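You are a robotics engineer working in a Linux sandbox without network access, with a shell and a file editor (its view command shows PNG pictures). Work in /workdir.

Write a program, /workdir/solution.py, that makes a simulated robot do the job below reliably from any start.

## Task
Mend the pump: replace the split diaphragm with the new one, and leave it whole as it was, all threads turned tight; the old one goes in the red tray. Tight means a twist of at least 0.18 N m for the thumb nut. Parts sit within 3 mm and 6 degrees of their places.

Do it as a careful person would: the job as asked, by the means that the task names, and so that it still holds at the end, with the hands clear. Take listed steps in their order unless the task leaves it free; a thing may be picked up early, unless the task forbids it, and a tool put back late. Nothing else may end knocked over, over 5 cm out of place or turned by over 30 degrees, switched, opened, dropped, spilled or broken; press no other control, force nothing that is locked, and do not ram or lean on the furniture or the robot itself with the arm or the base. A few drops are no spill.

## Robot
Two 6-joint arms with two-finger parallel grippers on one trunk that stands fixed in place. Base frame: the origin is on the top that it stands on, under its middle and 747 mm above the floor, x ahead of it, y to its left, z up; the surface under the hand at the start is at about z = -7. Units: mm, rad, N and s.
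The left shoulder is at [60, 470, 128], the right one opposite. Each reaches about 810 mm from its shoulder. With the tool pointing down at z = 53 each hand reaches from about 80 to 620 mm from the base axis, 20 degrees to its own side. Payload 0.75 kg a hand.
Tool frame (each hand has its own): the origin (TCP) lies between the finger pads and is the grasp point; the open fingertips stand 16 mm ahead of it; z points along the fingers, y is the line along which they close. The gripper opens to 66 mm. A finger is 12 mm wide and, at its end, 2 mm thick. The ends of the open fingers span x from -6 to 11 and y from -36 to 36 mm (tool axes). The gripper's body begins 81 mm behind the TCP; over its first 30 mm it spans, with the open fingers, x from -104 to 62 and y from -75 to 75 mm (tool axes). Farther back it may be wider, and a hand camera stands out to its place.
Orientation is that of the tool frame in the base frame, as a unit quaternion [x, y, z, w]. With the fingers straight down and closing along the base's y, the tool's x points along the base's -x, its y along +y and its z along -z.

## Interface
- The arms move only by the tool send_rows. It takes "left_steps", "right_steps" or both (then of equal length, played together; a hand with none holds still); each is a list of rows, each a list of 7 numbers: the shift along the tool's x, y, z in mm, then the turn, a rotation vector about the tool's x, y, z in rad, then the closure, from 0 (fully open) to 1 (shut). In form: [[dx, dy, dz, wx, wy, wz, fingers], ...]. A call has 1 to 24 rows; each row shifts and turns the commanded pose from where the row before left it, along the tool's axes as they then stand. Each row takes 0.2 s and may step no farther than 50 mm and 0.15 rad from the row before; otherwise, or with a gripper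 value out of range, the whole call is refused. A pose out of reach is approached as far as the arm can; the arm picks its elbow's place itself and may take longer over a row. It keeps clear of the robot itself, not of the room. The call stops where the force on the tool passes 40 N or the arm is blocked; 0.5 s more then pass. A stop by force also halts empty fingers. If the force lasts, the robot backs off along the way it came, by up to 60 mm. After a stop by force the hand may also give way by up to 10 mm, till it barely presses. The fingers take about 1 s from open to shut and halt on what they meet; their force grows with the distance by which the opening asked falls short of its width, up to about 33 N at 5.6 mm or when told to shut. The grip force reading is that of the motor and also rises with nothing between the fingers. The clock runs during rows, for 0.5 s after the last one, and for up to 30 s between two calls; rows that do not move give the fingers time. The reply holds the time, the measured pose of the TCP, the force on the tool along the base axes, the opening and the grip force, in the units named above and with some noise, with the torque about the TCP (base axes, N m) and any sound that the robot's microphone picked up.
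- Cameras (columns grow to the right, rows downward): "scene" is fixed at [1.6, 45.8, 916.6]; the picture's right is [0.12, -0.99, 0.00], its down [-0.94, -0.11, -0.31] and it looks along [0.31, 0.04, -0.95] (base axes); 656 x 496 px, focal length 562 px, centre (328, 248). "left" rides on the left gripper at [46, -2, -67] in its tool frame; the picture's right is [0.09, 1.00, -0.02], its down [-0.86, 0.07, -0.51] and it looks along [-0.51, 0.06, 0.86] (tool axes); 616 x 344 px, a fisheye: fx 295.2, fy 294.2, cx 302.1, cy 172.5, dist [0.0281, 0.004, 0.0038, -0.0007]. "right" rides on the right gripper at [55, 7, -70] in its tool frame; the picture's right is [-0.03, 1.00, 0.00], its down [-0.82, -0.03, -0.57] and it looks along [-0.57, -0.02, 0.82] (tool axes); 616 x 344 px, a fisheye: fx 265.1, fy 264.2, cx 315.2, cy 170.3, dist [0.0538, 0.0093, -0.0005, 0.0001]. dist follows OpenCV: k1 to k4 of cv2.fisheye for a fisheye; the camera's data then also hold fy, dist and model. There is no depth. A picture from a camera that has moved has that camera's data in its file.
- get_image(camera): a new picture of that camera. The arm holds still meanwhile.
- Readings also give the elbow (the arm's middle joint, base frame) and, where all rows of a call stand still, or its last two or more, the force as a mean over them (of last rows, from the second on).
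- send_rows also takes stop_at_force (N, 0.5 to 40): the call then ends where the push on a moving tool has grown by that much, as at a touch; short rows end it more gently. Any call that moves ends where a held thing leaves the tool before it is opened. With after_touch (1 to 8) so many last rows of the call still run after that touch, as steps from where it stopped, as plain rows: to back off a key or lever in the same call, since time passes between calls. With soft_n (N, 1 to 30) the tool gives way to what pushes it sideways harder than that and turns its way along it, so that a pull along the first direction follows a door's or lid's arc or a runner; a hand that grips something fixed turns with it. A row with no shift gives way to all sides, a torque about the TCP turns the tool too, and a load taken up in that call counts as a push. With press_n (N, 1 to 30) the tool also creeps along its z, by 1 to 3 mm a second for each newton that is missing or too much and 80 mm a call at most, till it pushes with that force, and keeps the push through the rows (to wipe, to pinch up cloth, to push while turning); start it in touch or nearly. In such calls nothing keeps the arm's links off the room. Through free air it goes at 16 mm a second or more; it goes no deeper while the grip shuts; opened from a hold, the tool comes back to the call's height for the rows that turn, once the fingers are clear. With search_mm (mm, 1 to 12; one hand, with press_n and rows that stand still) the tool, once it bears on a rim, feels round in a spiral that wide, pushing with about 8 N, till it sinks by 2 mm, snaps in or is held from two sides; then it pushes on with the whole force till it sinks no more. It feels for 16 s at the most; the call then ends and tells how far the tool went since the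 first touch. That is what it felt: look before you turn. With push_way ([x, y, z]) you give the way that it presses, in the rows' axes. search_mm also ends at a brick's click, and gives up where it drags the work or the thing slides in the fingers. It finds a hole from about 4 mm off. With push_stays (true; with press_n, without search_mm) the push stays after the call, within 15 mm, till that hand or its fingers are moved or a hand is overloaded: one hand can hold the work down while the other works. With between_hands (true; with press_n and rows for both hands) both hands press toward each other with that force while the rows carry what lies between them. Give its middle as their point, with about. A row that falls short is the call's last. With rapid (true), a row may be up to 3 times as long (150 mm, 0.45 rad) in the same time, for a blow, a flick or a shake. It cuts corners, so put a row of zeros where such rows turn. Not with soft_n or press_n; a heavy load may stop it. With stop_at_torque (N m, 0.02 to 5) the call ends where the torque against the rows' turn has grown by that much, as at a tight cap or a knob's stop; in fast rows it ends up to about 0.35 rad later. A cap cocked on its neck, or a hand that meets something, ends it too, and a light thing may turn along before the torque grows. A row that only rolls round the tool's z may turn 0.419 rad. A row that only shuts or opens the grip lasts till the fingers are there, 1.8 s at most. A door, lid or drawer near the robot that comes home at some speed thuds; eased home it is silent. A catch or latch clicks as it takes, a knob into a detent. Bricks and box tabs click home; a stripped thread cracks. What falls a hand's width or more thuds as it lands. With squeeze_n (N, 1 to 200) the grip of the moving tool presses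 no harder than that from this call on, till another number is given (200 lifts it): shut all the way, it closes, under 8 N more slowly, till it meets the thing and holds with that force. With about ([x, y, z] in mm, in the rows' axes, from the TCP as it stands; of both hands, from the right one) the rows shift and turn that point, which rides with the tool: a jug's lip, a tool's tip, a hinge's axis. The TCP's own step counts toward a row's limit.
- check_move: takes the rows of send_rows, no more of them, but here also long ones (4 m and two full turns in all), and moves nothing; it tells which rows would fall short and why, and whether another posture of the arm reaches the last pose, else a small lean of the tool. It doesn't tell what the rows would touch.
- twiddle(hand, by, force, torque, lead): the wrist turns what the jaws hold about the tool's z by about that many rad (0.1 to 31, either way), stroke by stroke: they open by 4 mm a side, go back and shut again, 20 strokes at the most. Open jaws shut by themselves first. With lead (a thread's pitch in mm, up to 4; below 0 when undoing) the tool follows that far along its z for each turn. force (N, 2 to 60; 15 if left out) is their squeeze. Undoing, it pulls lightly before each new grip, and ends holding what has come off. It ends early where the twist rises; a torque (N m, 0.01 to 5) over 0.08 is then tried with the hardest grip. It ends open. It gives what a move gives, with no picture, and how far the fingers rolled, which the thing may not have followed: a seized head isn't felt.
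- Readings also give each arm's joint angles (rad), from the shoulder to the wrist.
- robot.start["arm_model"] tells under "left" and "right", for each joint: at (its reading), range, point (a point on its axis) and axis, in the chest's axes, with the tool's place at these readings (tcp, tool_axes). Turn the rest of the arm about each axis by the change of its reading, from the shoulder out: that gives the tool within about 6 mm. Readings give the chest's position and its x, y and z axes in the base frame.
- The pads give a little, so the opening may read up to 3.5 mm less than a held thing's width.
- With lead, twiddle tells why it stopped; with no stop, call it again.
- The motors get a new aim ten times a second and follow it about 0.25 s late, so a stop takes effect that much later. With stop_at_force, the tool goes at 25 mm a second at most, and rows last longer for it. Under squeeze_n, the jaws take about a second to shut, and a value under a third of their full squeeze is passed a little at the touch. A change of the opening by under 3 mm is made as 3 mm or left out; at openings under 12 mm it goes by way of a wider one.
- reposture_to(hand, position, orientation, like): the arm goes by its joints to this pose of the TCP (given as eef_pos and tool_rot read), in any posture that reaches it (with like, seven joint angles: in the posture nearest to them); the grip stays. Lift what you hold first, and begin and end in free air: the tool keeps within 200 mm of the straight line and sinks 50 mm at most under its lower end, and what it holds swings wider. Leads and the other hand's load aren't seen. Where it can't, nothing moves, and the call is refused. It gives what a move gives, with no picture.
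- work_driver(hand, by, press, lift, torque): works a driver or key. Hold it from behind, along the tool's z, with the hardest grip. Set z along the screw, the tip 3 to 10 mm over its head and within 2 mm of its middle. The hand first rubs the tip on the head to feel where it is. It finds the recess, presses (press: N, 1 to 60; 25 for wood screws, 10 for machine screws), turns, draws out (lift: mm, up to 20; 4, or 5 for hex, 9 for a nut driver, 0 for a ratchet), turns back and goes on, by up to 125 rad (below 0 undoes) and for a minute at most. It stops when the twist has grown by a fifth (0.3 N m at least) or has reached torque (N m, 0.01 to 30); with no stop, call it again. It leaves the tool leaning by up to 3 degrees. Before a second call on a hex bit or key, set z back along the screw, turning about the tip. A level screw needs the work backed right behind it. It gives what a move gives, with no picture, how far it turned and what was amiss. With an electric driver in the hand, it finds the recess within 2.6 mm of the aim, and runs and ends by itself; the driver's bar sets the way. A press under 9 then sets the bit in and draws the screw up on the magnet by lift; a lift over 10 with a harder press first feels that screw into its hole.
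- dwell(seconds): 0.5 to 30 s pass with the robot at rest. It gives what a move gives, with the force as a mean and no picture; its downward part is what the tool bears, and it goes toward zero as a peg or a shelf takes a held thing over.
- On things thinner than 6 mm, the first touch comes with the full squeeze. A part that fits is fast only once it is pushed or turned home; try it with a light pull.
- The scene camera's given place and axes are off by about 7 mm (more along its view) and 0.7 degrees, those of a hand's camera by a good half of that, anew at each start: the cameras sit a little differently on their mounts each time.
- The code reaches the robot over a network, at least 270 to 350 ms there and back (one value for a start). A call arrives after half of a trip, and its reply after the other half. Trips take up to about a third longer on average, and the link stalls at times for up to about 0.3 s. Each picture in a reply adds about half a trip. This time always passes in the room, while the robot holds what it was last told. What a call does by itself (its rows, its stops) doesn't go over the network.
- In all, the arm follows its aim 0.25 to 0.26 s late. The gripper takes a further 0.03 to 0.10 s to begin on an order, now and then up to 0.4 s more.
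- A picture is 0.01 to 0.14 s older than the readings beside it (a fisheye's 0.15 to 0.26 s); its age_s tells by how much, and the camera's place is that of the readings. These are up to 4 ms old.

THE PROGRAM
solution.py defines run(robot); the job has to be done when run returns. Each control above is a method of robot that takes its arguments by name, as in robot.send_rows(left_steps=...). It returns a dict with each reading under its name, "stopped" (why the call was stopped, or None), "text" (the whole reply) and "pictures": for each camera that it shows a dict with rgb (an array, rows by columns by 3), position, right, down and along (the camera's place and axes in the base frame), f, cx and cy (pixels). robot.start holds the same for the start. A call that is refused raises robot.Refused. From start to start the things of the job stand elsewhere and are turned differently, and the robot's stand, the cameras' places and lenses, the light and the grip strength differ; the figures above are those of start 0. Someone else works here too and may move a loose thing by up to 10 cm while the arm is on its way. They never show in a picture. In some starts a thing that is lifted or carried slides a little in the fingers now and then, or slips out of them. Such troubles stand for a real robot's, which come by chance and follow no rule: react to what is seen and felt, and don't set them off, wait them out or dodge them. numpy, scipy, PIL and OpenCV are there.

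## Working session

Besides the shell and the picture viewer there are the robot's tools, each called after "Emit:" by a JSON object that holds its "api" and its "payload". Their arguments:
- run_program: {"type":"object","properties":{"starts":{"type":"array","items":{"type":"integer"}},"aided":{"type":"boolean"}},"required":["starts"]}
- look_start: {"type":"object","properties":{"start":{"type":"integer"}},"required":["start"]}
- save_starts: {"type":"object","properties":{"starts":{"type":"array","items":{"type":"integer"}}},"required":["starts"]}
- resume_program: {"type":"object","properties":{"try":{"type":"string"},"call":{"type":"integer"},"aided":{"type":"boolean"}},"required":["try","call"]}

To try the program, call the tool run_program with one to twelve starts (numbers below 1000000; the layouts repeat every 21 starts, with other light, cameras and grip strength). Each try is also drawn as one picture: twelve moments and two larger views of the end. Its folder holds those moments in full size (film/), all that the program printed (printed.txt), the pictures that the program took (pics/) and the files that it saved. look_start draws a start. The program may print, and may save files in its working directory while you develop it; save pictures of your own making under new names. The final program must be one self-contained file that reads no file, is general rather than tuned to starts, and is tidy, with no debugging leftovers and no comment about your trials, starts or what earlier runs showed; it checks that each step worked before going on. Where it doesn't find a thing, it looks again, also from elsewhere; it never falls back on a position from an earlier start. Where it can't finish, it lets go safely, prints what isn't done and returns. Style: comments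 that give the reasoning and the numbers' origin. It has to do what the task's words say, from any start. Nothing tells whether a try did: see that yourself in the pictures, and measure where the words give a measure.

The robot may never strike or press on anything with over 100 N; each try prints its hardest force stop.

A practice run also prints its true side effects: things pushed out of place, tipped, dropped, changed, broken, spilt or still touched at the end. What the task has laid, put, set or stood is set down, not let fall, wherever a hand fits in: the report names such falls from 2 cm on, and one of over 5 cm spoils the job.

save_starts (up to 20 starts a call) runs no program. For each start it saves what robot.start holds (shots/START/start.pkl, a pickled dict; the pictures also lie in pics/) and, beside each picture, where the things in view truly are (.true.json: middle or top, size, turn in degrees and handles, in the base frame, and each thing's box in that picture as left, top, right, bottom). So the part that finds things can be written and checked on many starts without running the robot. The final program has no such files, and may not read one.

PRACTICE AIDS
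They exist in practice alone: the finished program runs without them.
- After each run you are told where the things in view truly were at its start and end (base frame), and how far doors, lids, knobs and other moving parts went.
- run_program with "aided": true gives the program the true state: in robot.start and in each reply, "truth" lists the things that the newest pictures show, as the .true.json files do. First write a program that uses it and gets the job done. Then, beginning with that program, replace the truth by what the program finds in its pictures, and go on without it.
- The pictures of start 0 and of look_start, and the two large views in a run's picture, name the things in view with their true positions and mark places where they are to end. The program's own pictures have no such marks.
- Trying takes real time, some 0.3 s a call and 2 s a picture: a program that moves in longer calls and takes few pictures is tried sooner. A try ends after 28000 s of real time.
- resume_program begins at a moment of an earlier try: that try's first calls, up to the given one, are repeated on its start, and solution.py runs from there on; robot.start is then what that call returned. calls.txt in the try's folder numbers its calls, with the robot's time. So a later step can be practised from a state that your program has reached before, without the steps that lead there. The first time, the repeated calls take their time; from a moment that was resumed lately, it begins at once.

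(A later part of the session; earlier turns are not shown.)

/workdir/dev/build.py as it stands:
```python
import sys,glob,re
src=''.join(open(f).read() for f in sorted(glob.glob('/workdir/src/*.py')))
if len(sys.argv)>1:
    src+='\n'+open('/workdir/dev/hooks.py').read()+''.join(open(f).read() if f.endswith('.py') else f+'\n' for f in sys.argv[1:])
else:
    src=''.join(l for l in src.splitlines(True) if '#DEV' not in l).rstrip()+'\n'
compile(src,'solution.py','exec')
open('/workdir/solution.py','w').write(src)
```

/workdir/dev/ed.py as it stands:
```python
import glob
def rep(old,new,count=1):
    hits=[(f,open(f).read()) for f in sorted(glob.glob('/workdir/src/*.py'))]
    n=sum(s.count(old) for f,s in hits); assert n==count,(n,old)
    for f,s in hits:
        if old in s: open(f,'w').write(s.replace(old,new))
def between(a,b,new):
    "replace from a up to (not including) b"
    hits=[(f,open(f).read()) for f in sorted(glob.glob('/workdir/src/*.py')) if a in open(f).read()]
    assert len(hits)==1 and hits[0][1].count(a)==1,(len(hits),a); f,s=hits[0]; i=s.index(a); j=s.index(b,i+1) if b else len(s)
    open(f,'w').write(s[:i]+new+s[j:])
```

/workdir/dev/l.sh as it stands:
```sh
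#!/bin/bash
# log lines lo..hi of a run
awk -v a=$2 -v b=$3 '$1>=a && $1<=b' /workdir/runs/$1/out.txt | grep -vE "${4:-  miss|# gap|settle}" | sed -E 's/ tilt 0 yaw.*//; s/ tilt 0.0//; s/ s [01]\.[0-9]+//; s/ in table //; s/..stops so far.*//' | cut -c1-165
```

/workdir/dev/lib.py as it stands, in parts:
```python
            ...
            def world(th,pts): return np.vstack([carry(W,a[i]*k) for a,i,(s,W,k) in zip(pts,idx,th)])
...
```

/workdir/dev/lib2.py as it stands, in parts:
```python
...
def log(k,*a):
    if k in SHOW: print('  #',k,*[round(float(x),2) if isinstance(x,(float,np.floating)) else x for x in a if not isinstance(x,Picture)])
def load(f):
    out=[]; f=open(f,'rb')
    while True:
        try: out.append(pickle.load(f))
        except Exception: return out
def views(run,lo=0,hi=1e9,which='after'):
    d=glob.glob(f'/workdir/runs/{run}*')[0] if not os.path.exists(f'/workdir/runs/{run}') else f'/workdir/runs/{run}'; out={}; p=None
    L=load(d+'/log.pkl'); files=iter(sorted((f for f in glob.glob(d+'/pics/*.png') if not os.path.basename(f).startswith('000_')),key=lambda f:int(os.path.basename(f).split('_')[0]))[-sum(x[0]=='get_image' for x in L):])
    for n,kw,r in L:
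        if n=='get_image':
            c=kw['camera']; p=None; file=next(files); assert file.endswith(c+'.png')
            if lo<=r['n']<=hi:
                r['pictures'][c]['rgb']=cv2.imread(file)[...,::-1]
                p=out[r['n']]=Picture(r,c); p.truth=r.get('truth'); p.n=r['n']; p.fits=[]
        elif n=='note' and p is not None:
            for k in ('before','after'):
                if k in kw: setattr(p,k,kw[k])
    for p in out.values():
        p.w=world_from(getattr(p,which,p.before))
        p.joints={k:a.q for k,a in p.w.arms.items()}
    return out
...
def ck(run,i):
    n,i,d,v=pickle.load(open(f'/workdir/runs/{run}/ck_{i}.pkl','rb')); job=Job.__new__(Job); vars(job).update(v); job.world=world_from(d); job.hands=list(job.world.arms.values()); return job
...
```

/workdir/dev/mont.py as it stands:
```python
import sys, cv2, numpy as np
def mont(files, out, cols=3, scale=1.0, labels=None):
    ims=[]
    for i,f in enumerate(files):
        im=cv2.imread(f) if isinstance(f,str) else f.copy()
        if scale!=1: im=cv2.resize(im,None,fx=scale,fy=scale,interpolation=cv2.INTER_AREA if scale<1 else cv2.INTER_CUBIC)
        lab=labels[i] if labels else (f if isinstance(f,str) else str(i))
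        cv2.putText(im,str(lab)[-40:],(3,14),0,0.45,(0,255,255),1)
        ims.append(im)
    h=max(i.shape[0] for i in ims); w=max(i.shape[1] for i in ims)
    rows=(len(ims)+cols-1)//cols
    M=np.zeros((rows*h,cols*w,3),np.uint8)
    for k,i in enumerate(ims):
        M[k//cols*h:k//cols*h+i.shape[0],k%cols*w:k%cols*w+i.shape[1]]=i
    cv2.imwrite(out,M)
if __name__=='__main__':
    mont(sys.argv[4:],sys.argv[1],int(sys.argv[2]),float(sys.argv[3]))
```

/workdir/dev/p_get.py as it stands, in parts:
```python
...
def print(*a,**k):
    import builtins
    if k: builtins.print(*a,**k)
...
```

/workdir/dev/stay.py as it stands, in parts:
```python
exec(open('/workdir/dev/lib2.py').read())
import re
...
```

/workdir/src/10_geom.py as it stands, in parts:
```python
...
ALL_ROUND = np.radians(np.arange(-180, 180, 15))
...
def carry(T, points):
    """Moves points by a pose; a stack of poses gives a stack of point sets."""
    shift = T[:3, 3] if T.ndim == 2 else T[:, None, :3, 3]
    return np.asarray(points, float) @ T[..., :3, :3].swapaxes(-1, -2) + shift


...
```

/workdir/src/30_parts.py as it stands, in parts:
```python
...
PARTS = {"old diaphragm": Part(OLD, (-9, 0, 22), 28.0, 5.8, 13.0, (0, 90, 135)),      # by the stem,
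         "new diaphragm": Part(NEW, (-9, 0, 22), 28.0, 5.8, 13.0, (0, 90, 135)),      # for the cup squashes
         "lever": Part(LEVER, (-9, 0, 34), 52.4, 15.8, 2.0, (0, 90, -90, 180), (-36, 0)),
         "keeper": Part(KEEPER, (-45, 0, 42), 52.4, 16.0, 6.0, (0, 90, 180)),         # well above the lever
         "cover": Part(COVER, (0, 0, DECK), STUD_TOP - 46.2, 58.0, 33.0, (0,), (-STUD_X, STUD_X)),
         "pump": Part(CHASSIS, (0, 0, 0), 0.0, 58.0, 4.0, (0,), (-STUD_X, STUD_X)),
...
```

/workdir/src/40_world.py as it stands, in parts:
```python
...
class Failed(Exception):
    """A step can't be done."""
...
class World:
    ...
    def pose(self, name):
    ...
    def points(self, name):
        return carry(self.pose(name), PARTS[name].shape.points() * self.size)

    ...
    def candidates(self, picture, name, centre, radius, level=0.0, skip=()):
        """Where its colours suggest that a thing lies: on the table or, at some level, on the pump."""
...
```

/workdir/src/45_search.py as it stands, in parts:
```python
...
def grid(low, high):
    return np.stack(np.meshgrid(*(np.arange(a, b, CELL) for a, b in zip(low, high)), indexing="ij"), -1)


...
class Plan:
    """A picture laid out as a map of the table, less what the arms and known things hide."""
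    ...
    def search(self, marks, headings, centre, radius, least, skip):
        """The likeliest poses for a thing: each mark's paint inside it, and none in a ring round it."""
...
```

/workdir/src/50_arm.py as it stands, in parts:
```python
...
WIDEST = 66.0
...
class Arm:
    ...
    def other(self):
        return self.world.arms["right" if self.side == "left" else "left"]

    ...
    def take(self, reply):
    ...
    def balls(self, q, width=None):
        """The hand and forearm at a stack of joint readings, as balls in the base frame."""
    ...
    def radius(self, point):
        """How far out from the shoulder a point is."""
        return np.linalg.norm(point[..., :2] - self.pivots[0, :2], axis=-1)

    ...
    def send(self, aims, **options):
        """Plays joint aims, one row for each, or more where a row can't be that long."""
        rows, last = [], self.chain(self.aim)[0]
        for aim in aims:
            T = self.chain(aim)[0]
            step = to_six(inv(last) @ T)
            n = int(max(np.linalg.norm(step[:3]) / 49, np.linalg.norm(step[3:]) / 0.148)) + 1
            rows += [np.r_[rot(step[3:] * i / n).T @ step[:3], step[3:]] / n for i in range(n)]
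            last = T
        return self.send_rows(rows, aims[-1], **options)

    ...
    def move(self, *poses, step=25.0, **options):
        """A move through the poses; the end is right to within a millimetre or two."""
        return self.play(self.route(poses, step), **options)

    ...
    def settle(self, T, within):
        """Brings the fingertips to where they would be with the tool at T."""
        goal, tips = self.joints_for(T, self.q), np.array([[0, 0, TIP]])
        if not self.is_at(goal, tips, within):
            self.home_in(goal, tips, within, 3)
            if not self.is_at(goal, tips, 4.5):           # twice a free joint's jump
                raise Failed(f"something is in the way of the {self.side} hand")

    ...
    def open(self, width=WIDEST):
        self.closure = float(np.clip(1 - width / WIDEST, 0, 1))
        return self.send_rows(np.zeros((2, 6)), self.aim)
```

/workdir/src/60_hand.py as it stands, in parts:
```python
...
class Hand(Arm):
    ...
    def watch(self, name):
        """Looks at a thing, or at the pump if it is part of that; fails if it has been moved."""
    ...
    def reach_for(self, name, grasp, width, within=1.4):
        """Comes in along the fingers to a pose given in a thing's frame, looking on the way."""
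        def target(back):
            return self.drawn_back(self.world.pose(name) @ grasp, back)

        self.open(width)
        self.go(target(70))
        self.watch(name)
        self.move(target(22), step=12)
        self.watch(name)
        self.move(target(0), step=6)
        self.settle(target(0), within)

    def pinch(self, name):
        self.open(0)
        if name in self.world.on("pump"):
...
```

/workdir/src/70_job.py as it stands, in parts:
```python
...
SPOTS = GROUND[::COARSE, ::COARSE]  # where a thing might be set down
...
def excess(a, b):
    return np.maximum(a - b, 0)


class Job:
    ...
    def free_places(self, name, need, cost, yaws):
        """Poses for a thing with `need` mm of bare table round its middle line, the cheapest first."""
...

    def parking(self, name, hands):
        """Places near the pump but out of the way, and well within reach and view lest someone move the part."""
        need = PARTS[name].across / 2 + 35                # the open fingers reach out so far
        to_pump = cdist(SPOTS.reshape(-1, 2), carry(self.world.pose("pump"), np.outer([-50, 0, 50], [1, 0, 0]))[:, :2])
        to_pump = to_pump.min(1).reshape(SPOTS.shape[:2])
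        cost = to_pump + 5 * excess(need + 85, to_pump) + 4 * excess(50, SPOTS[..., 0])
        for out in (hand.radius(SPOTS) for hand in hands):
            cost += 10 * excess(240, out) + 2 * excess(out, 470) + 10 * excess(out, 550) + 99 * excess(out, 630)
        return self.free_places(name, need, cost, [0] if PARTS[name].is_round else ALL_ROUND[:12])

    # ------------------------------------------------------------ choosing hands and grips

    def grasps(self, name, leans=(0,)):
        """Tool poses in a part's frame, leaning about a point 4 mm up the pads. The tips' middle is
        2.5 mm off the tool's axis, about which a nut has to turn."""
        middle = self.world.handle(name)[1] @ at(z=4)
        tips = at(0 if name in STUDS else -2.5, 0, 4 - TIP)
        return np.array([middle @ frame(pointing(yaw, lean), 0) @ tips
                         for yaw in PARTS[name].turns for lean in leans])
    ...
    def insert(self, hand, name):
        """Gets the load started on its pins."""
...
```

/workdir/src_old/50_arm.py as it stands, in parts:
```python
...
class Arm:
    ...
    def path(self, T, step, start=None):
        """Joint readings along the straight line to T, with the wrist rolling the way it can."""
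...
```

```bash
cd /workdir && python3 - <<'EOF'
import sys; sys.path.insert(0,'dev')
from ed import *
rep('''        self.watch(name)
        self.move(target(0), step=6)
        self.settle(target(0), within)
''','''        self.watch(name)
        if width == WIDEST:                               # the cover leaves the fingers only 3 mm a side
            self.settle(target(22), 1.2)
        self.move(target(0), step=6)
        if (self.pose - target(0))[2, 3] > 8:             # a free move ends within 5 mm
            raise Failed(f"the fingers have come down on the {name}")
        self.settle(target(0), within)
''')
between('    def parking(','    # ------------------------------------------------------------ choosing hands','''    def parking(self, name, hands):
        """Places near the pump but out of the way, and well within reach and view lest someone move the part."""
        def distance(points):
            return cdist(SPOTS.reshape(-1, 2), points[:, :2]).min(1).reshape(SPOTS.shape[:2])

        need = PARTS[name].across / 2 + 35                # the open fingers reach out so far
        to_pump = distance(carry(self.world.pose("pump"), np.outer([-50, 0, 50], [1, 0, 0])))
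        cost = to_pump + 5 * excess(need + 85, to_pump) + 4 * excess(50, SPOTS[..., 0])
        for hand in hands:
            out = hand.radius(SPOTS)
            cost += 10 * excess(240, out) + 2 * excess(out, 470) + 10 * excess(out, 550) + 99 * excess(out, 630)
            if hand.load:                                 # a hand spans 125 mm, and the robot keeps the arms 30 apart
                cost += 3 * excess(170, distance(hand.other.balls(hand.other.q)[0]))
        return self.free_places(name, need, cost, [0] if PARTS[name].is_round else ALL_ROUND[:12])

''')
EOF
awk 'length>120 && !/#DEV/' src/*.py; cat dev/dryall.sh; (timeout 560 bash dev/dryall.sh "range(14)" 2>&1 | tail -20 | cut -c1-200)
```

```text
cd /workdir/dev; export OMP_NUM_THREADS=1 OPENBLAS_NUM_THREADS=1; (timeout 570 python3 dry.py "list($1)[::2]" $2 > /tmp/d0 2>&1 & timeout 570 python3 dry.py "list($1)[1::2]" $2 > /tmp/d1 2>&1; wait); cat /tmp/d0 /tmp/d1
0 [220.  36.] -74 n:l51/2.6^5 f:r13/6.0^8 k:l27@0^5 o:l22@40^8 n:l36/2.9^5 f:r50/3.4^5 531 146 70s
2 [228.  40.] -82 n:l27/2.9^5 f:r43/5.8^8 k:l20@-21^5 o:r25@-33^8 n:l78/5.8^8 f:r54/3.4^5 548 146 64s
4 [330.  84.] -82 n:l45/2.9^3 f:r33/6.0^8 k:l27@-0^8 o:l30@45^8 n:l68/5.8^5 f:r76/3.9^5 540 142 56s
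6 [358.  62.] -82 n:l43/3.1^5 f:r35/5.8^8 k:l29@0^5 o:l28@43^8 n:l64/5.8^8 f:r37/3.7^5 557 151 56s
8 [336. 320.] -94 MOVE[200. 108.]-160 n:l41/3.9^5 f:r16/5.8^8 k:l24@0^8 o:r18@-31^5 n:l38/4.2^5 f:r26/3.7^5 MOVE[336. 320.]-94 586 160 61s
10 [232. 118.] -94 n:l40/3.4^5 f:r50/2.9^5 k:l27@-0^5 o:l26@41^8 n:l62/6.0^8 f:r33/2.9^5 528 147 57s
12 [282.  46.] -10 n:l40/3.1^3 f:l27/2.6^5 k:l28@-0^8 o:r24@25^8 n:l41/3.1^3 f:l26/2.6^5 536 148 66s
1 [202. 202.] -54 MOVE[212.  84.]-20 n:l49/3.7^5 f:l34/4.4^5 k:l24@-0^8 o:l23@42^8 n:l16/5.8^8 f:l31/4.2^5 MOVE[202. 202.]-54 578 167 66s
3 [272.  74.] -166 n:l38/4.7^5 f:r28/3.7^5 k:l34@0^5 o:l30@41^5 n:l50/4.7^5 f:r25/3.7^5 538 159 59s
5 [338.  92.] -90 n:l32/1.8^5 f:r51/3.1^5 k:l26@0^5 o:l31@40^5 n:l53/3.7^8 f:r26/3.1^5 552 146 54s
7 [278.  64.] -102 n:l47/3.4^5 f:r47/2.9^5 k:l26@0^8 o:l26@41^8 n:l68/5.8^8 f:r44/2.9^5 535 141 60s
9 [158.  74.] -78 n:l41/2.4^3 f:r30/6.0^8 k:l26@0^8 o:r22@-35^5 n:l71/5.8^8 f:r67/3.4^5 519 144 62s
11 [370.  86.] -66 n:l32/2.6^3 f:l29/3.1^8 k:l28@-0^8 o:l27@43^5 n:l64/5.8^8 f:l25/3.1^8 567 147 53s
13 [222. 114.] -78 n:l46/2.9^5 f:r17/5.8^8 k:l28@-0^5 o:r25@-32^8 n:l77/5.8^8 f:r26/3.4^5 532 141 59s
```

```bash
cd /workdir && cat > dev/t1.py <<'EOF'
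exec(open('/workdir/dev/lib2.py').read())
import re,json
for run,P in (('074_start715',[313,-309,74]),('073_start726',None)):
    d='/workdir/runs/'+run
    if P is None:
        for f in glob.glob('/workdir/shots/*/pics/*scene*.true.json'):
            s=int(f.split('/')[3])
            if s%21==726%21:
                t=open(f).read(); m=re.search(r'"teal t-shirt".{0,600}',t,re.S)
                if m: print(re.sub(r'\s+',' ',m[0])[:300]); P=[float(x) for x in re.findall(r'-?[\d.]+',m[0])[:3]]; P[2]=70; break
    if P is None: continue
    w=ck(run,4).world; r=w.arms['right']; o=[]
    for n,kw,rp in load(d+'/log.pkl'):
        if n=='send_rows':
            r.take(rp); B=r.balls(r.q)[0]; o.append((round(float((np.linalg.norm(B[:,:3]-P,axis=1)-B[:,3]).min())),rp['n'],r.pose[:3,3].round().tolist()))
    print(run,sorted(o)[:4])
EOF
python3 dev/t1.py; grep "## STEP" runs/074_start715/out.txt | cut -c1-70 | head -6;  grep "## STEP" runs/073_start726/out.txt | cut -c1-70 | head -4
```

```text
074_start715 [(16, 120, [284.0, -315.0, 112.0]), (24, 180, [295.0, -352.0, 113.0]), (25, 93, [326.0, -291.0, 121.0]), (27, 166, [285.0, -319.0, 118.0])]
"teal t-shirt", "centre": [324.0, -380.0, 35.0], "corners": [[211.0, -345.0, 2.0], [372.0, -469.0, 59.0], [421.0, -387.0, 31.0], [312.0, -257.0, 5.0]], "top_z": 102.0, "own_corners": [[346.0, -441.0, 1.0], [301.0, -389.0, 1.0], [340.0, -275.0, 1.0], [364.0, -358.0, 1.0]], "lies_open": 0.17, "neck": 
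073_start726 [(25, 67, [281.0, -382.0, 110.0]), (36, 115, [319.0, -359.0, 124.0]), (37, 127, [328.0, -337.0, 126.0]), (40, 103, [341.0, -376.0, 116.0])]
0 ## STEP 0 find the things t 0 cpu 0
35 ## STEP 1 get both hands to the pump t 92.6 cpu 22
257 ## STEP 2 take the near nut off t 691.4 cpu 180
370 ## STEP 3 take the far nut off t 952.9 cpu 188
454 ## STEP 4 take the cover off t 1150.5 cpu 196
478 ## STEP 5 look into the pump t 1207.7 cpu 198
0 ## STEP 0 find the things t 0 cpu 0
24 ## STEP 1 get both hands to the pump t 53.6 cpu 14
160 ## STEP 2 take the near nut off t 420.0 cpu 118
278 ## STEP 3 take the far nut off t 674.7 cpu 128
```

```bash
cd /workdir && sed -n 35,160p src/70_job.py; sed -n 125,146p src/60_hand.py; sed -n 383,392p src/70_job.py; sed -n 266,282p src/40_world.py
```

```text
    def overview(self):
        return self.world.photograph(self.robot, "scene")

    def nearest(self, point):
        return min(self.hands, key=lambda hand: hand.radius(point))

    def spot(self, picture, name):
        """Lays a thing where the scene camera most likely shows it."""
        T = next(self.world.candidates(picture, name, (300, 100), 900), None)
        if T is None:
            self.world.lost.add(name)
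        else:
            self.world.lay(name, T, 15)                   # glare can hide half of it
        return T

    def looks_at(self, place, *how):
        hand = self.nearest(place[:3, 3])
        if not hand.other.load:
            hand.other.rest()
        if not hand.load and hand.closure > 0:
            hand.open()
        return hand.views(place[:3, 3] + [0, 0, 12], *how)

    def inspect(self, name, place):
        """Looks at what may be a part from three sides, low enough to see its profile."""
        pictures = list(self.looks_at(place, (190, 190, 200), (0.55, 0.95)))
        return bool(pictures) and self.world.examine(pictures, name, place)

    def is_on_pins(self, name):
        """Looks whether a part has stayed on its pins, or fallen back onto them."""
        pictures = list(self.looks_at(self.world.seat(name), (170, 170, 180), (0.4, 0.9)))
        seen = name == "cover" or sum(self.world.recognise(picture, "pump") for picture in pictures)
        return bool(seen and pictures) and self.world.on_pins(pictures, name)

    def find(self, name, **options):
        """Looks for a thing where it was, then where the scene camera suggests, then all over."""
        world, was, tried = self.world, self.world.pose(name), []
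        is_small = name not in ("pump", "cover", "tray")
        at_pump = name not in ("pump", "tray") and world.distance(was[None, :3, 3], ["pump"])[0] < 60

        def places():
            yield was
            for hand in self.hands:
                hand.rest()
            yield from list(world.candidates(self.overview(), name, (300, 100), 900))
            yield from (at(x, y) for x in (200, 370, 20) for y in (130, -100, 300, -260, 480))

        def shows(picture, place):
            if not is_small:
                return world.recognise(picture, name, place, **options)
            fresh = list(world.candidates(picture, name, place[:2, 3], 2 * MOVED, skip=tried))      # it may roll far
            if at_pump and place is was:
                fresh += world.candidates(picture, name, world.pose("pump")[:2, 3], 90, world.top_of_pump,
                                          tried + fresh)
            tried.extend(fresh)
            return any(self.inspect(name, T) for T in fresh)

        found = (at_pump and self.is_on_pins(name) or (is_small or at_pump) and self.inspect(name, was)
                 or any(shows(picture, place) for place in places() for picture in self.looks_at(place, (220, 270))))
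        if found or name in world.on("pump"):             # what is nowhere else has not left the pump
            world.lost.discard(name)
        if not found:
            raise Failed(f"the {name} is nowhere to be seen")

    def find_lost(self):
        for name in sorted(self.world.lost & set(PARTS), reverse=True):      # the pump first
            self.find(name)

    def calibrate(self, hand):
        """Learns where a hand's camera and fingertips truly are, from its fingers and the pump."""
        world = self.world
        if hand.calibrated:
            return
        hand.other.rest()
        hand.open(30)
        plain = (picture for place in self.parking("cover", [hand])
                 for picture in hand.views(place[:3, 3], [200], (0, 0.4)))
        if not any(world.see_fingers(picture) for picture in plain):
            raise Failed(f"the {hand.side} camera does not show its fingers")
        hand.open()
        world.see_fingers(hand.look())
        seen, roof = 0, carry(world.pose("pump"), [0, 0, ROOF])
        for picture in hand.views(roof, (210, 170, 150, 190, 150, 170, 150, 210, 240)):
            seen += world.recognise(picture, "pump", shift=12, enough=0.78)
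            if seen == 6:
                break
        if seen < 3:
            world.lost.add("pump")
            raise Failed(f"the {hand.side} camera does not show the pump")
        hand.calibrated = True

    def first_overview(self):
        """The table with the arms folded away, and what they still hide as it showed before."""
        earlier = self.world.photograph(self.robot, "scene", self.robot.start)
        earlier.joints = {hand.side: hand.zero for hand in self.hands}
        for hand in self.hands:
            hand.fold_away()
        picture = self.overview()
        hidden = Plan(self.world, picture).depth == 0
        picture.rgb[hidden] = (earlier.rgb * np.median(picture.rgb / (earlier.rgb + 1), axis=(0, 1)))[hidden]
        picture.earlier = earlier
        return picture

    def survey(self):
        world, unknown = self.world, at(-900, yaw=-np.pi / 2)
        world.add("leaflet", LEAFLET, "table", unknown, scaled=False)
        world.add("tray", TRAY, "table", unknown, scaled=False)
        for name, part in PARTS.items():
            loose = name in ("pump", "new diaphragm")
            world.add(name, part.shape, "table" if loose else "pump", unknown if loose else at(*part.seat))
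        for name in STUDS:                                # a nut may sit short of tight
            world.thread(name, 1, 1.5)
        picture = self.first_overview()
        world.lay("leaflet", Plan(world, picture).leaflet(), 6)       # first, for it shows pumps too
        first_seen = self.spot(picture, "pump")
        self.map_out(picture)
        world.add("wall", WALL, "table", Plan(world, picture).far_edge(), scaled=False)
        self.find("pump", shift=15, enough=0.78)
        self.calibrate(self.fitter("pump"))
        if first_seen is not None:                        # a small miss is the scene camera's own
            miss = world.pose("pump") - first_seen
            if np.hypot(*miss[:2, 3]) < 30 and np.hypot(*miss[:2, 0]) < 0.1:
                world.scene_error = miss[:2, 3]
        world.lay("leaflet", Plan(world, picture, ["leaflet"]).leaflet(), 6)
        self.map_out(picture)

    def views(self, point, distances, slant=(0, 0.75)):
        """Pictures of a point: from the handiest place, then each from a place unlike the others."""
        asides = (-0.9, 0.9) if self.load else (0,)       # a load hides the middle of the picture
        tools = [(leaning(self.bearing(point) + way, lean, roll), unit(np.array([-0.3, aside, 0.95])))
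                 for way in np.radians(np.arange(0, 360, 45)) for lean in (0.1, 0.3, 0.55, 0.8)
                 for roll in np.arange(-np.pi, 3, np.pi / 8) for aside in asides]
        tools = [(R, R @ sight) for R, sight in tools if slant[0] <= np.arccos(-(R @ sight)[2]) < slant[1]]
        weights, been = np.array([0, 0, 0, 2.5, 2.5, 1]), []
        for distance in distances:
            poses = np.array([frame(R, point - R @ self.mount[:3, 3] - distance * sight) for R, sight in tools])
            q, ok = self.solve(poses, planning=True)
            ok &= poses[:, 2, 3] > self.world.table + 95  # over what isn't known yet, such as a cloth
            if ok.any():
                ok[ok] = self.clearance(q[ok]) > 2 * MARGIN
            if ok.any():
                merit = -0.2 * abs(q - self.q)[:, 5] - 3 * (1 + poses[:, 2, 2])
                if been:
                    merit += np.minimum(cdist(q * weights, np.array(been) * weights).min(1), 1.5)
                self.go(poses[np.where(ok, merit, -np.inf).argmax()])
                been.append(self.q)
                yield self.look()


    def get_ready(self):
        outside = (*STUDS, "cover")
        self.make_room([*((name, gone) for name in STUDS for gone in ((), set(STUDS) - {name})),
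                        ("keeper", outside), ("old diaphragm", (*outside, "keeper", "lever"))])
        for hand in self.hands:
            self.calibrate(hand)
        self.find("new diaphragm")

    def put_back(self):
    def candidates(self, picture, name, centre, radius, level=0.0, skip=()):
        """Where its colours suggest that a thing lies: on the table or, at some level, on the pump."""
        riders, turns = self.on(name), np.radians(np.arange(-180, 180, 4))
        marks = [] if "cover" in riders else list(MARKS[name])
        for rider in riders:
            if "cover" not in riders or rider in ("cover", *STUDS):
                x, _, z = PARTS[rider].seat
                marks.append(MARKS[rider][0] + [0, x, 0, 0, 0, z, z, 0, 0])
        if name == "tray" or "cover" in [name] + riders:     # these look the same either way round
            turns = turns[abs(turns) < np.pi / 2]
        elif PARTS[name].is_round:
            turns = np.zeros(1)
        # The tray is all one colour and scores 0.6 or more, where an orange cloth stays under 0.5.
        plan = Plan(self, picture, [name] + riders + (self.all_of("pump") if level else []))
        return plan.search(np.add(marks, [0, 0, 0, 0, 0, level, level, 0, 0]), heading(self.pose(name)) + turns,
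                           centre, radius, 0.52 if name == "tray" else 0.2, skip)
```

```bash
cd /workdir && bash dev/l.sh 074_start715 35 215 | grep -E "go<|see new.* 0\.[6-9]|see new.* 1\.0" | awk '{print $1,$3,$4,$6,$7,$8,$9}' | tr -d '[]' | sed 's/ F$//' | tr '\n' '|' | cut -c1-3500; echo; ls runs/074_start715/pics | grep scene | head -4; ls runs/073_start726/pics | grep scene | head -4; a=$(ls runs/074_start715/pics/*scene.png | sed -n 3p); b=$(ls runs/073_start726/pics/*scene.png | sed -n 3p); python3 dev/mont.py view/a.jpg 2 1.2 $a $b
```

```text
38 l go<reach_for 199.3 197.8 117.5|39 l go<reach_for 199.1 198.1 117.4|48 l go<set_down 190.3 70.6 74.9|56 l go<rest 259.8 577.7 234.9|59 r go<views  373.4 -121.5 112.9|63 r go<views 205.6 48.3 184.2|65 r go<views 195. 42.2 139.1|67 r go<views 195. 54.2 127.1|69 r go<views 180.4 68. 172.4|71 r go<views 173.8 41.7 121.8|73 r go<views 204.4 29.5 139.4|75 r go<views  282.1 -346.3 114.2|77 r go<views  244.5 -384.3 113.3|79 r go<views  250. -412.7 122.9|81 r go<views  266.3 -410. 144.3|83 r go<views  224.9 -290. 118.5|85 r go<views  276.7 -270. 112.7|87 r go<views  262. -209.2 121.3|88 new diaphragm |u| 2.3 at |88 new diaphragm |u| 0.4 at |89 r go<views  329. -366.6 190.2|91 r go<views  339.6 -230.6 114.7|93 r go<views  326.4 -291.4 120.7|95 r go<views  292.5 -299. 126.4|97 r go<views  229.8 -329.2 115.8|99 r go<views  208.3 -270.6 114.5|101 r go<views  138.3 -257. 105.5|103 r go<views  354.2 -254.1 123.8|105 r go<views  309.4 -267.4 120.9|107 r go<views  286.3 -251.5 127.3|109 r go<rest  261.5 -574.9 230.4|111 l go<views 193.7 231.2 142.9|113 l go<views 176.3 233.4 192.2|115 l go<rest 256. 579.9 230.2|116 r go<views  286.4 -404.3 156.9|118 r go<views  227.6 -324.1 118.2|120 r go<views  284.5 -315.3 112.2|122 r go<views  279.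 -246.4 119.7|124 r go<views  311. -276.8 114.6|126 r go<views  291.5 -341.6 120.2|128 r go<views  252.8 -341.1 127.4|130 r go<views  298.1 -396.6 202.4|132 r go<views  424.1 -390.5 114.8|134 r go<views  374.6 -371.5 119.|136 r go<views  360.3 -350.2 127.2|138 r go<views  206.8 -315.1 117.4|140 r go<views  195. -270.2 116.9|142 r go<views  238.8 -243.7 126.5|144 r go<views  272.5 -273.5 118.3|146 r go<views  214.7 -307.8 116.4|148 r go<views  227. -337.8 127.3|150 r go<views  235.7 -290. 148.9|152 r go<views  242.2 -362.9 115.4|154 r go<views  242.8 -314.9 118.8|156 r go<views  292.3 -299.6 127.9|158 r go<views  263.9 -234.3 118.4|160 r go<views  204.7 -271.5 114.6|162 r go<views  222.3 -300.8 126.3|164 r go<views  272.1 -371.5 116.|166 r go<views  285.2 -319.5 117.7|168 r go<views  357.8 -316.5 119.5|170 r go<views  231.1 -235.3 196.1|172 r go<views  240.1 -351.8 116.9|174 r go<views  231.8 -401.5 119.7|176 r go<views  261.4 -422.7 126.8|178 r go<views  251.8 -396.9 116.8|180 r go<views  294.9 -351.9 113.5|182 r go<views  217.3 -286.2 103.3|184 r go<views  374.9 -312.8 122.4|186 r go<views  326.9 -316. 120.5|188 r go<views  306.5 -297.3 125.8|190 r go<rest  261.8 -580.1 233.9|191 l go<views 210.4 128.8 147.3|193 l go<views 205.2 123.8 192.7|195 l go<rest 262.4 574.4 234.7|196 l go<rest 261.6 575.6 234.4|197 r go<views  215.8 -108.8 148.|199 r go<views  290.4 -242.7 116.9|201 r go<views  339.8 -232.1 118.|203 r go<views  335.5 -168.9 122.6|205 r go<views  291.9 -155. 111.8|207 r go<views  288.4 -221. 121.3|209 r go<views  256.9 -235.4 126.8|211 r go<views 212.2 -93.2 196.8|213 r go<views  239.1 -279.4 117.6|215 r go<views  186.8 -302.5 117.3|

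000_scene.json
000_scene.png
004_scene.json
004_scene.png
000_scene.json
000_scene.png
005_scene.json
005_scene.png
```

View /workdir/view/a.jpg

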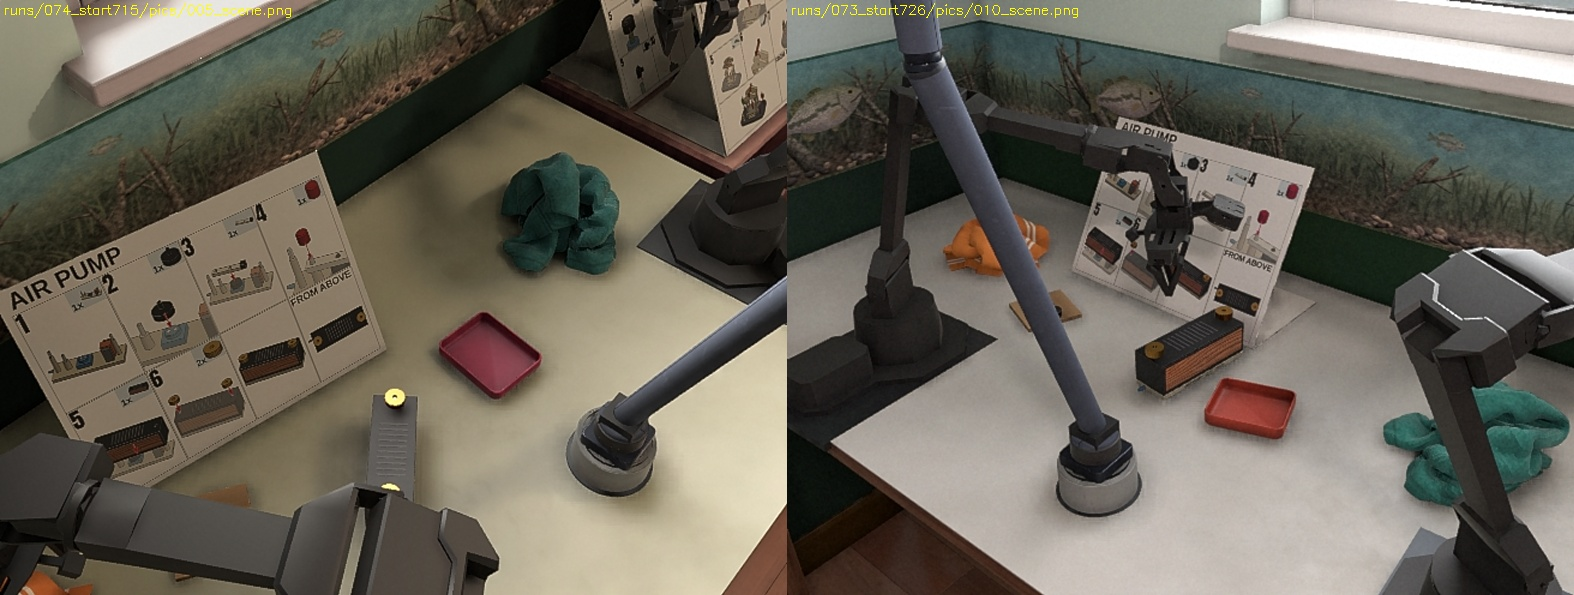

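```bash
cd /workdir && cat src/45_search.py | cut -c1-130; grep -n "^MARKS" -B3 -A12 src/*.py | cut -d- -f3- | cut -c1-130 | head -5
```

```text
# ---------------------------------------------------------------- finding things by their colours

CELL = 2.0                                                  # mm, of maps of the table


def grid(low, high):
    return np.stack(np.meshgrid(*(np.arange(a, b, CELL) for a, b in zip(low, high)), indexing="ij"), -1)


GROUND = grid((-184, -420), (620, 660))                     # all that the hands can reach


def tint_of(rgb):
    """Brightness and colour relative to the table's."""
    return np.log((rgb + DARK) / (np.array(PAINT["table"]) + DARK)) @ OPPONENT.T


class Plan:
    """A picture laid out as a map of the table, less what the arms and known things hide."""

    def __init__(self, world, picture, ignore=()):
        self.world, self.picture, self.view = world, picture, inv(world.camera(picture))
        uv = np.stack(np.meshgrid(*(np.arange(1.5, n, 4) for n in picture.size)), -1)
        pixels = uv.reshape(-1, 2)
        rays = picture.rays(pixels)
        depth = trace([world.in_view(picture, name) for name in world.things if name not in ignore], rays)[0]
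        depth = np.minimum(depth, 3000) * (picture.inside(pixels) & ~world.hidden_by_arms(picture)(pixels, 2000 * rays))
        self.depth = cv2.resize(depth.reshape(uv.shape[:2]).astype(np.float32), tuple(picture.size),
                                interpolation=cv2.INTER_NEAREST)
        self.rgb = cv2.GaussianBlur(picture.rgb, (0, 0), 0.8)
        self.light = self.find_light(GROUND[::4, ::4])

    def find_light(self, places):
        """A map of how bare table looks. Most of the ground between the arms is that, and the light
        changes only slowly from place to place, so what departs from its surroundings is left out."""
        colours, seen = self.flat(self.rgb + 1, places)
        between = seen & (places[..., 0] < 450) & (abs(places[..., 1] - 80) < 420)
        some = colours[between] if between.any() else colours.reshape(-1, 3)
        light = typical = np.median(some[some.sum(1) >= np.percentile(some.sum(1), 25)], 0)
        for _ in range(6):
            off = (tint_of(colours) - tint_of(light)) / [0.35, 0.12, 0.12]
            weight = seen * np.exp(-(off ** 2).sum(2))
            sums = cv2.GaussianBlur(np.dstack([weight[..., None] * colours, weight]), (0, 0), 5)
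            light = (sums[..., :3] + 0.02 * typical) / (sums[..., 3:] + 0.02)
        return cv2.resize(np.float32(light), GROUND.shape[1::-1])

    def tint(self, places, height=0.0):
        """How places so high over the table differ from bare table, and whether the camera sees them."""
        colours, seen = self.flat(self.rgb, places, height)
        return tint_of(colours * PAINT["table"] / sample(self.light, (places - GROUND[0, 0])[..., ::-1] / CELL)), seen

    def flat(self, image, places, height=0.0):
        """An image's values at places so high over the table, and whether the camera sees them."""
        X = carry(self.view, np.dstack([places, np.full(places.shape[:2], self.world.table + height)]))
        uv = np.clip(self.picture.project(X), -9, 999)
        return sample(image, uv), sample(self.depth, uv) > np.linalg.norm(X, axis=2) + 12

    def evidence(self, mark, places):
        """Two maps: how much each place looks like a mark's paint, and how little like its surroundings."""
        tint, seen = self.tint(places, mark[6])
        wanted = tint_of(COLOURS[int(mark[7])])
        weights = np.array([0.5 if np.hypot(*wanted[1:]) > 0.3 else 1.0, 1, 1])   # a colour outlasts glare
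        along = np.maximum(tint * weights @ unit(wanted * weights), 0)
        purity = along / (np.linalg.norm(tint * weights, axis=2) + 1e-6)
        like = np.minimum(along / np.linalg.norm(wanted * weights) / 0.8, 1) * purity ** 4
        gaudy = np.clip(np.linalg.norm(tint[..., 1:], axis=2) - 0.6, 0, 0.5)       # dark folds of a cloth
        return like * seen, np.where(seen, np.maximum(like, gaudy), 0.5), seen

    def filled(self, mark, T):
        """The shares of a mark at T that are seen to have its paint, and seen not to."""
        inside = grid(-0.8 * np.array(mark[3:5]), 0.8 * np.array(mark[3:5]))
        like, _, seen = self.evidence(mark, inside @ T[:2, :2].T + T[:2, 3])
        return (like > 0.5).mean(), (seen & (like <= 0.5)).mean()

    def search(self, marks, headings, centre, radius, least, skip):
        """The likeliest poses for a thing: each mark's paint inside it, and none in a ring round it."""
        cells = int(max(np.hypot(abs(m[1]) + m[3], abs(m[2]) + m[4]) + 45 for m in marks) / CELL)
        places = grid(*np.clip([np.add(centre, way * (radius + CELL * cells)) for way in (-1, 1)],
                               GROUND[0, 0], GROUND[-1, -1]))
        around = CELL * np.mgrid[-cells:cells + 1, -cells:cells + 1, :1].reshape(3, -1).T
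        scores = np.zeros((len(headings),) + places.shape[:2], np.float32)
        for mark in marks:
            like, unlike, _ = np.float32(self.evidence(mark, places))
            side = 3 + 0.5 * (mark[6] - mark[5])             # seen at a slant, its side shows too
            for score, yaw in zip(scores, headings):
                out = Shape([[*mark[:5], -999, 999, 0, 0]]).distance(carry(at(yaw=-yaw), around))
                for image, area in ((like, out < 0), (-unlike, (out > side) & (out < side + 6))):
                    score += cv2.filter2D(image, -1, area.reshape(2 * cells + 1, -1) / area.sum()) / len(marks)
        # At the map's rim any dark patch that it cuts off looks like a small thing.
        best = np.pad(scores.max(0)[12:-12, 12:-12], 12) * (np.linalg.norm(places - centre, axis=2) < radius)
        for T in skip:
            best[np.linalg.norm(places - T[:2, 3], axis=2) < 20] = 0
        for _ in range(3):
            cell = np.unravel_index(best.argmax(), best.shape)
            if best[cell] < least:
                return
            yaw = headings[scores[:, cell[0], cell[1]].argmax()]
            log("search", best[cell], places[cell], np.degrees(yaw))  #DEV
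            yield at(*places[cell], 0, yaw)
            best[np.linalg.norm(places - places[cell], axis=2) < 25] = 0

    def leaflet(self):
        """Where the leaflet stands: its drawings are darker than the paper 36 mm above and below them."""
        places, green = GROUND[::4, ::4], np.log(self.rgb[..., 1] + DARK)
        yaws = np.arange(-0.6, 0.6, 0.05) - np.pi / 2        # it faces the robot
        scores = np.zeros((len(yaws),) + places.shape[:2])
        for score, yaw in zip(scores, yaws):
            sheet = rot([0, 0, yaw]) @ rot([np.radians(62), 0, 0])
            for across, up in DRAWINGS:
                points = [sheet @ [across, up + more, 0] for more in (0, 36, -36)]
                (ink, above, below), seen = zip(*(self.flat(green, places + point[:2], point[2]) for point in points))
                darker = np.minimum(above, below) - ink - abs(above - below) / 2
                score += np.all(seen, 0) * np.clip(darker, -0.25, 0.5)
        i, *cell = np.unravel_index(gaussian_filter(scores, 1).argmax(), scores.shape)
        return at(*places[tuple(cell)], 0, yaws[i])

    def far_edge(self):
        """Where the wall rises: along the longest straight end of bare table, or else beyond the map."""
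        cluttered, seen = self.cluttered()
        ends = np.pad(GROUND[1:-7][(seen & ~cluttered)[:-8] & cluttered[1:-7] & cluttered[8:]], ((0, 0), (0, 1)))
        lines = [at(x, yaw=yaw) for x in range(500, 700, 4) for yaw in np.arange(-0.3, 0.3, 0.02)]
        lengths = [CELL * (abs(carry(inv(T), ends)[:, 0]) < 4).sum() for T in lines]
        return lines[np.argmax(lengths)] if max(lengths) > 120 else at(GROUND[-1, 0, 0])

    def cluttered(self):
        """Where the ground is seen not to be bare table, and where it is seen at all."""
        tint, seen = self.tint(GROUND)
        return seen & ((np.linalg.norm(tint[..., 1:], axis=2) > 0.22) | (tint[..., 0] < -0.7)), seen

PUSH_FITS = ("keeper", "old diaphragm", "new diaphragm")

# Patches of colour by which each thing is first found.
src/30_parts.py:72:MARKS = {name: part.shape.solids[[0, 2, 3] if name == "lever" else [0]] for name, part in PARTS.items()}
45, 45, 0, 14, "tray")]})
```

```bash
cd /workdir && grep -n "^OPPONENT\|^DARK" src/*.py; cat > dev/t1.py <<'EOF'
exec(open('/workdir/dev/lib2.py').read())
LAST=[]
def log(k,*a):
    if k=='search': LAST.append(a[0])
def feats(p,T):
    plan=Plan(p.w,p,['new diaphragm']); g=grid((-40,-40),(41,41)); r=np.linalg.norm(g,axis=2)
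    tint,seen=plan.tint(g+T[:2,3],5)
    ring=seen&(r>18)&(r<32); ins=seen&(r<11)
    return f"{T[:2,3].astype(int)} s {LAST[-1]:.2f} in {np.median(tint[ins],0)} ring {np.median(tint[ring],0)} darkshare {(tint[ring][:,0]<-0.7).mean():.2f} teal {(tint[ring][:,1]<-0.3).mean():.2f}"
for run,lo,hi,st in (('074_start715',76,256,8),('073_start726',40,160,7)):
    V=views(run,lo,hi,'before')
    for n in sorted(V)[::st]+sorted(V)[-4:-2]:
        p=V[n]
        for T in list(zip(range(1),p.w.candidates(p,'new diaphragm',(300,100),900))): print(run[-3:],n,feats(p,T[1]))
EOF
python3 dev/t1.py
```

```text
src/20_shape.py:3:DARK = 18.0       # added to grey levels before ratios are taken, so that grain in black stays small
src/20_shape.py:12:OPPONENT = np.array([[1 / 3, 1 / 3, 1 / 3], [1.2, -1.2, 0], [0.6, 0.6, -1.2]], np.float32)
715 76 [ 200 -364] s 0.37 in [-1.71 -0.64 -0.47] ring [-0.93 -0.61 -0.5 ] darkshare 0.65 teal 0.99
715 92 [ 292 -204] s 0.32 in [-0.91 -0.07 -0.07] ring [-0.61 -0.06 -0.06] darkshare 0.31 teal 0.46
715 108 [ 568 -370] s 0.38 in [-0.84 -0.09 -0.02] ring [-0.17  0.   -0.  ] darkshare 0.32 teal 0.26
715 125 [ 324 -256] s 0.31 in [-1.14 -0.09 -0.05] ring [-1.   -0.14 -0.08] darkshare 0.80 teal 0.45
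715 141 [ 242 -260] s 0.45 in [-1.08 -0.05  0.01] ring [-0.63 -0.54 -0.43] darkshare 0.39 teal 0.74
715 157 [ 226 -268] s 0.32 in [-1.53 -0.52 -0.4 ] ring [-0.98 -0.49 -0.38] darkshare 0.82 teal 0.83
715 173 [ 276 -354] s 0.32 in [-1.62 -0.55 -0.35] ring [-0.71 -0.67 -0.49] darkshare 0.51 teal 0.97
715 189 [ 568 -328] s 0.36 in [-1.17 -0.21 -0.03] ring [-0.26 -0.01 -0.01] darkshare 0.46 teal 0.41
715 208 [136 340] s 0.46 in [-0.42 -0.   -0.01] ring [-0.03  0.    0.  ] darkshare 0.10 teal 0.00
715 227 [ 270 -330] s 0.39 in [-1.43 -0.51 -0.44] ring [-0.7  -0.62 -0.5 ] darkshare 0.50 teal 0.99
715 243 [ 22 316] s 0.42 in [-1.03  0.25  0.28] ring [-0.67  0.04  0.  ] darkshare 0.47 teal 0.00
715 247 [ 566 -328] s 0.34 in [-0.79 -0.14 -0.  ] ring [-0.45 -0.39 -0.23] darkshare 0.41 teal 0.76
715 250 [202 480] s 0.91 in [-1.11 -0.01 -0.13] ring [-0.02 -0.   -0.01] darkshare 0.00 teal 0.00
726 41 [72 14] s 0.26 in [-0.33 -0.01 -0.01] ring [-0.11 -0.   -0.  ] darkshare 0.15 teal 0.00
726 56 [ 556 -354] s 0.32 in [-0.82  0.07  0.01] ring [-0.01  0.01  0.01] darkshare 0.38 teal 0.01
726 70 [262 374] s 0.55 in [-1.04 -0.03 -0.04] ring [-0.66  0.09  0.14] darkshare 0.44 teal 0.00
726 84 [-154 -330] s 0.39 in [-0.26 -0.    0.  ] ring [-0.09 -0.    0.  ] darkshare 0.39 teal 0.00
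726 98 [ 364 -320] s 0.27 in [-0.81 -0.05 -0.03] ring [-0.89 -0.49 -0.24] darkshare 0.68 teal 0.64
726 112 [ 412 -344] s 0.47 in [-1.36 -0.5  -0.23] ring [-0.57 -0.34 -0.19] darkshare 0.29 teal 0.54
726 126 [ 450 -372] s 0.51 in [-1.45 -0.46 -0.25] ring [-0.62 -0.41 -0.22] darkshare 0.36 teal 0.68
726 143 [ 472 -362] s 0.49 in [-1.75 -0.34 -0.21] ring [-0.21 -0.09 -0.04] darkshare 0.23 teal 0.42
726 158 [264 334] s 0.85 in [-1.09 -0.02 -0.05] ring [-0.45  0.17  0.34] darkshare 0.09 teal 0.00
726 154 [266 336] s 0.83 in [-1.12 -0.01 -0.05] ring [-0.43  0.18  0.35] darkshare 0.05 teal 0.00
726 156 [266 334] s 0.84 in [-1.06 -0.01 -0.05] ring [-0.41  0.16  0.3 ] darkshare 0.11 teal 0.00
```

```bash
cd /workdir && cat > dev/t2.py <<'EOF'
exec(open('/workdir/dev/lib2.py').read())
LAST=[]
def log(k,*a):
    if k=='search': LAST.append(a[0])
out={}
for d in sorted(glob.glob('/workdir/runs/067_*')+glob.glob('/workdir/runs/07[34]_*')):
    run=os.path.basename(d); V=views(run,0,9,'before'); p=[V[n] for n in sorted(V) if V[n].name=='scene'][0] if hasattr(next(iter(V.values())),'name') else V[min(V)]
    w=ck(run,1).world
    for k,a in w.arms.items(): a.q=p.w.arms[k].q
    for name in ('pump','tray','new diaphragm'):
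        LAST.clear(); C=[T[:2,3].astype(int).tolist() for T in w.candidates(p,name,(300,100),900)]
        out[run,name]=[(c,round(float(s),2)) for c,s in zip(C,LAST)]
pickle.dump(out,open(sys.argv[1],'wb'))
EOF
python3 dev/t2.py /tmp/a.pkl && python3 - <<'EOF'
import sys; sys.path.insert(0,'dev')
from ed import *
rep('''        return like * seen, np.where(seen, np.maximum(like, gaudy), 0.5), seen
''','''        green = tint[..., 1] < np.minimum(tint[..., 2], -0.3)                      # no part lies on anything green
        return like * seen, np.where(seen, np.maximum(like, gaudy) + green, 0.5), seen
''')
EOF
python3 dev/t2.py /tmp/b.pkl && python3 - <<'EOF'
import pickle
a,b=(pickle.load(open(f'/tmp/{x}.pkl','rb')) for x in 'ab')
print(len(a),'extra candidates',sum(len(v[1:]) for v in a.values()),'->',sum(len(v[1:]) for v in b.values()))
for k in a:
    if a[k][:1]!=b[k][:1]: print(k,a[k],b[k])
EOF
python3 dev/t1.py | cut -c1-30 | tr '\n' '|'
```

```text
108 extra candidates 180 -> 156
('067_start712', 'new diaphragm') [([592, -72], 0.36), ([584, -152], 0.36), ([590, -104], 0.31)] [([592, -72], 0.21)]
('073_start715', 'new diaphragm') [([282, -386], 0.47), ([250, -260], 0.41), ([356, -284], 0.38)] [([88, 194], 0.28), ([210, 252], 0.26)]
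('073_start726', 'new diaphragm') [([538, -344], 0.35), ([564, -348], 0.28), ([282, -310], 0.25)] [([544, -344], 0.33), ([570, -348], 0.26), ([-54, -48], 0.21)]
('074_start715', 'new diaphragm') [([282, -386], 0.47), ([250, -260], 0.41), ([356, -284], 0.38)] [([88, 194], 0.28), ([210, 252], 0.26)]
715 108 [ 570 -374] s 0.23 in |715 208 [136 340] s 0.46 in [-|715 227 [ 572 -146] s 0.22 in |715 243 [ 22 316] s 0.42 in [-|715 250 [202 480] s 0.91 in [-|726 41 [72 14] s 0.26 in [-0.3|726 56 [ 556 -354] s 0.32 in [|726 70 [262 374] s 0.55 in [-1|726 84 [-154 -330] s 0.39 in [|726 143 [ 470 -360] s 0.23 in |726 158 [264 334] s 0.85 in [-|726 154 [266 336] s 0.83 in [-|726 156 [266 334] s 0.84 in [-|
```

```bash
cd /workdir && python3 dev/build.py "MAXFAIL=14" && cp -r src bak/src_075
```

```text
(no output)
```

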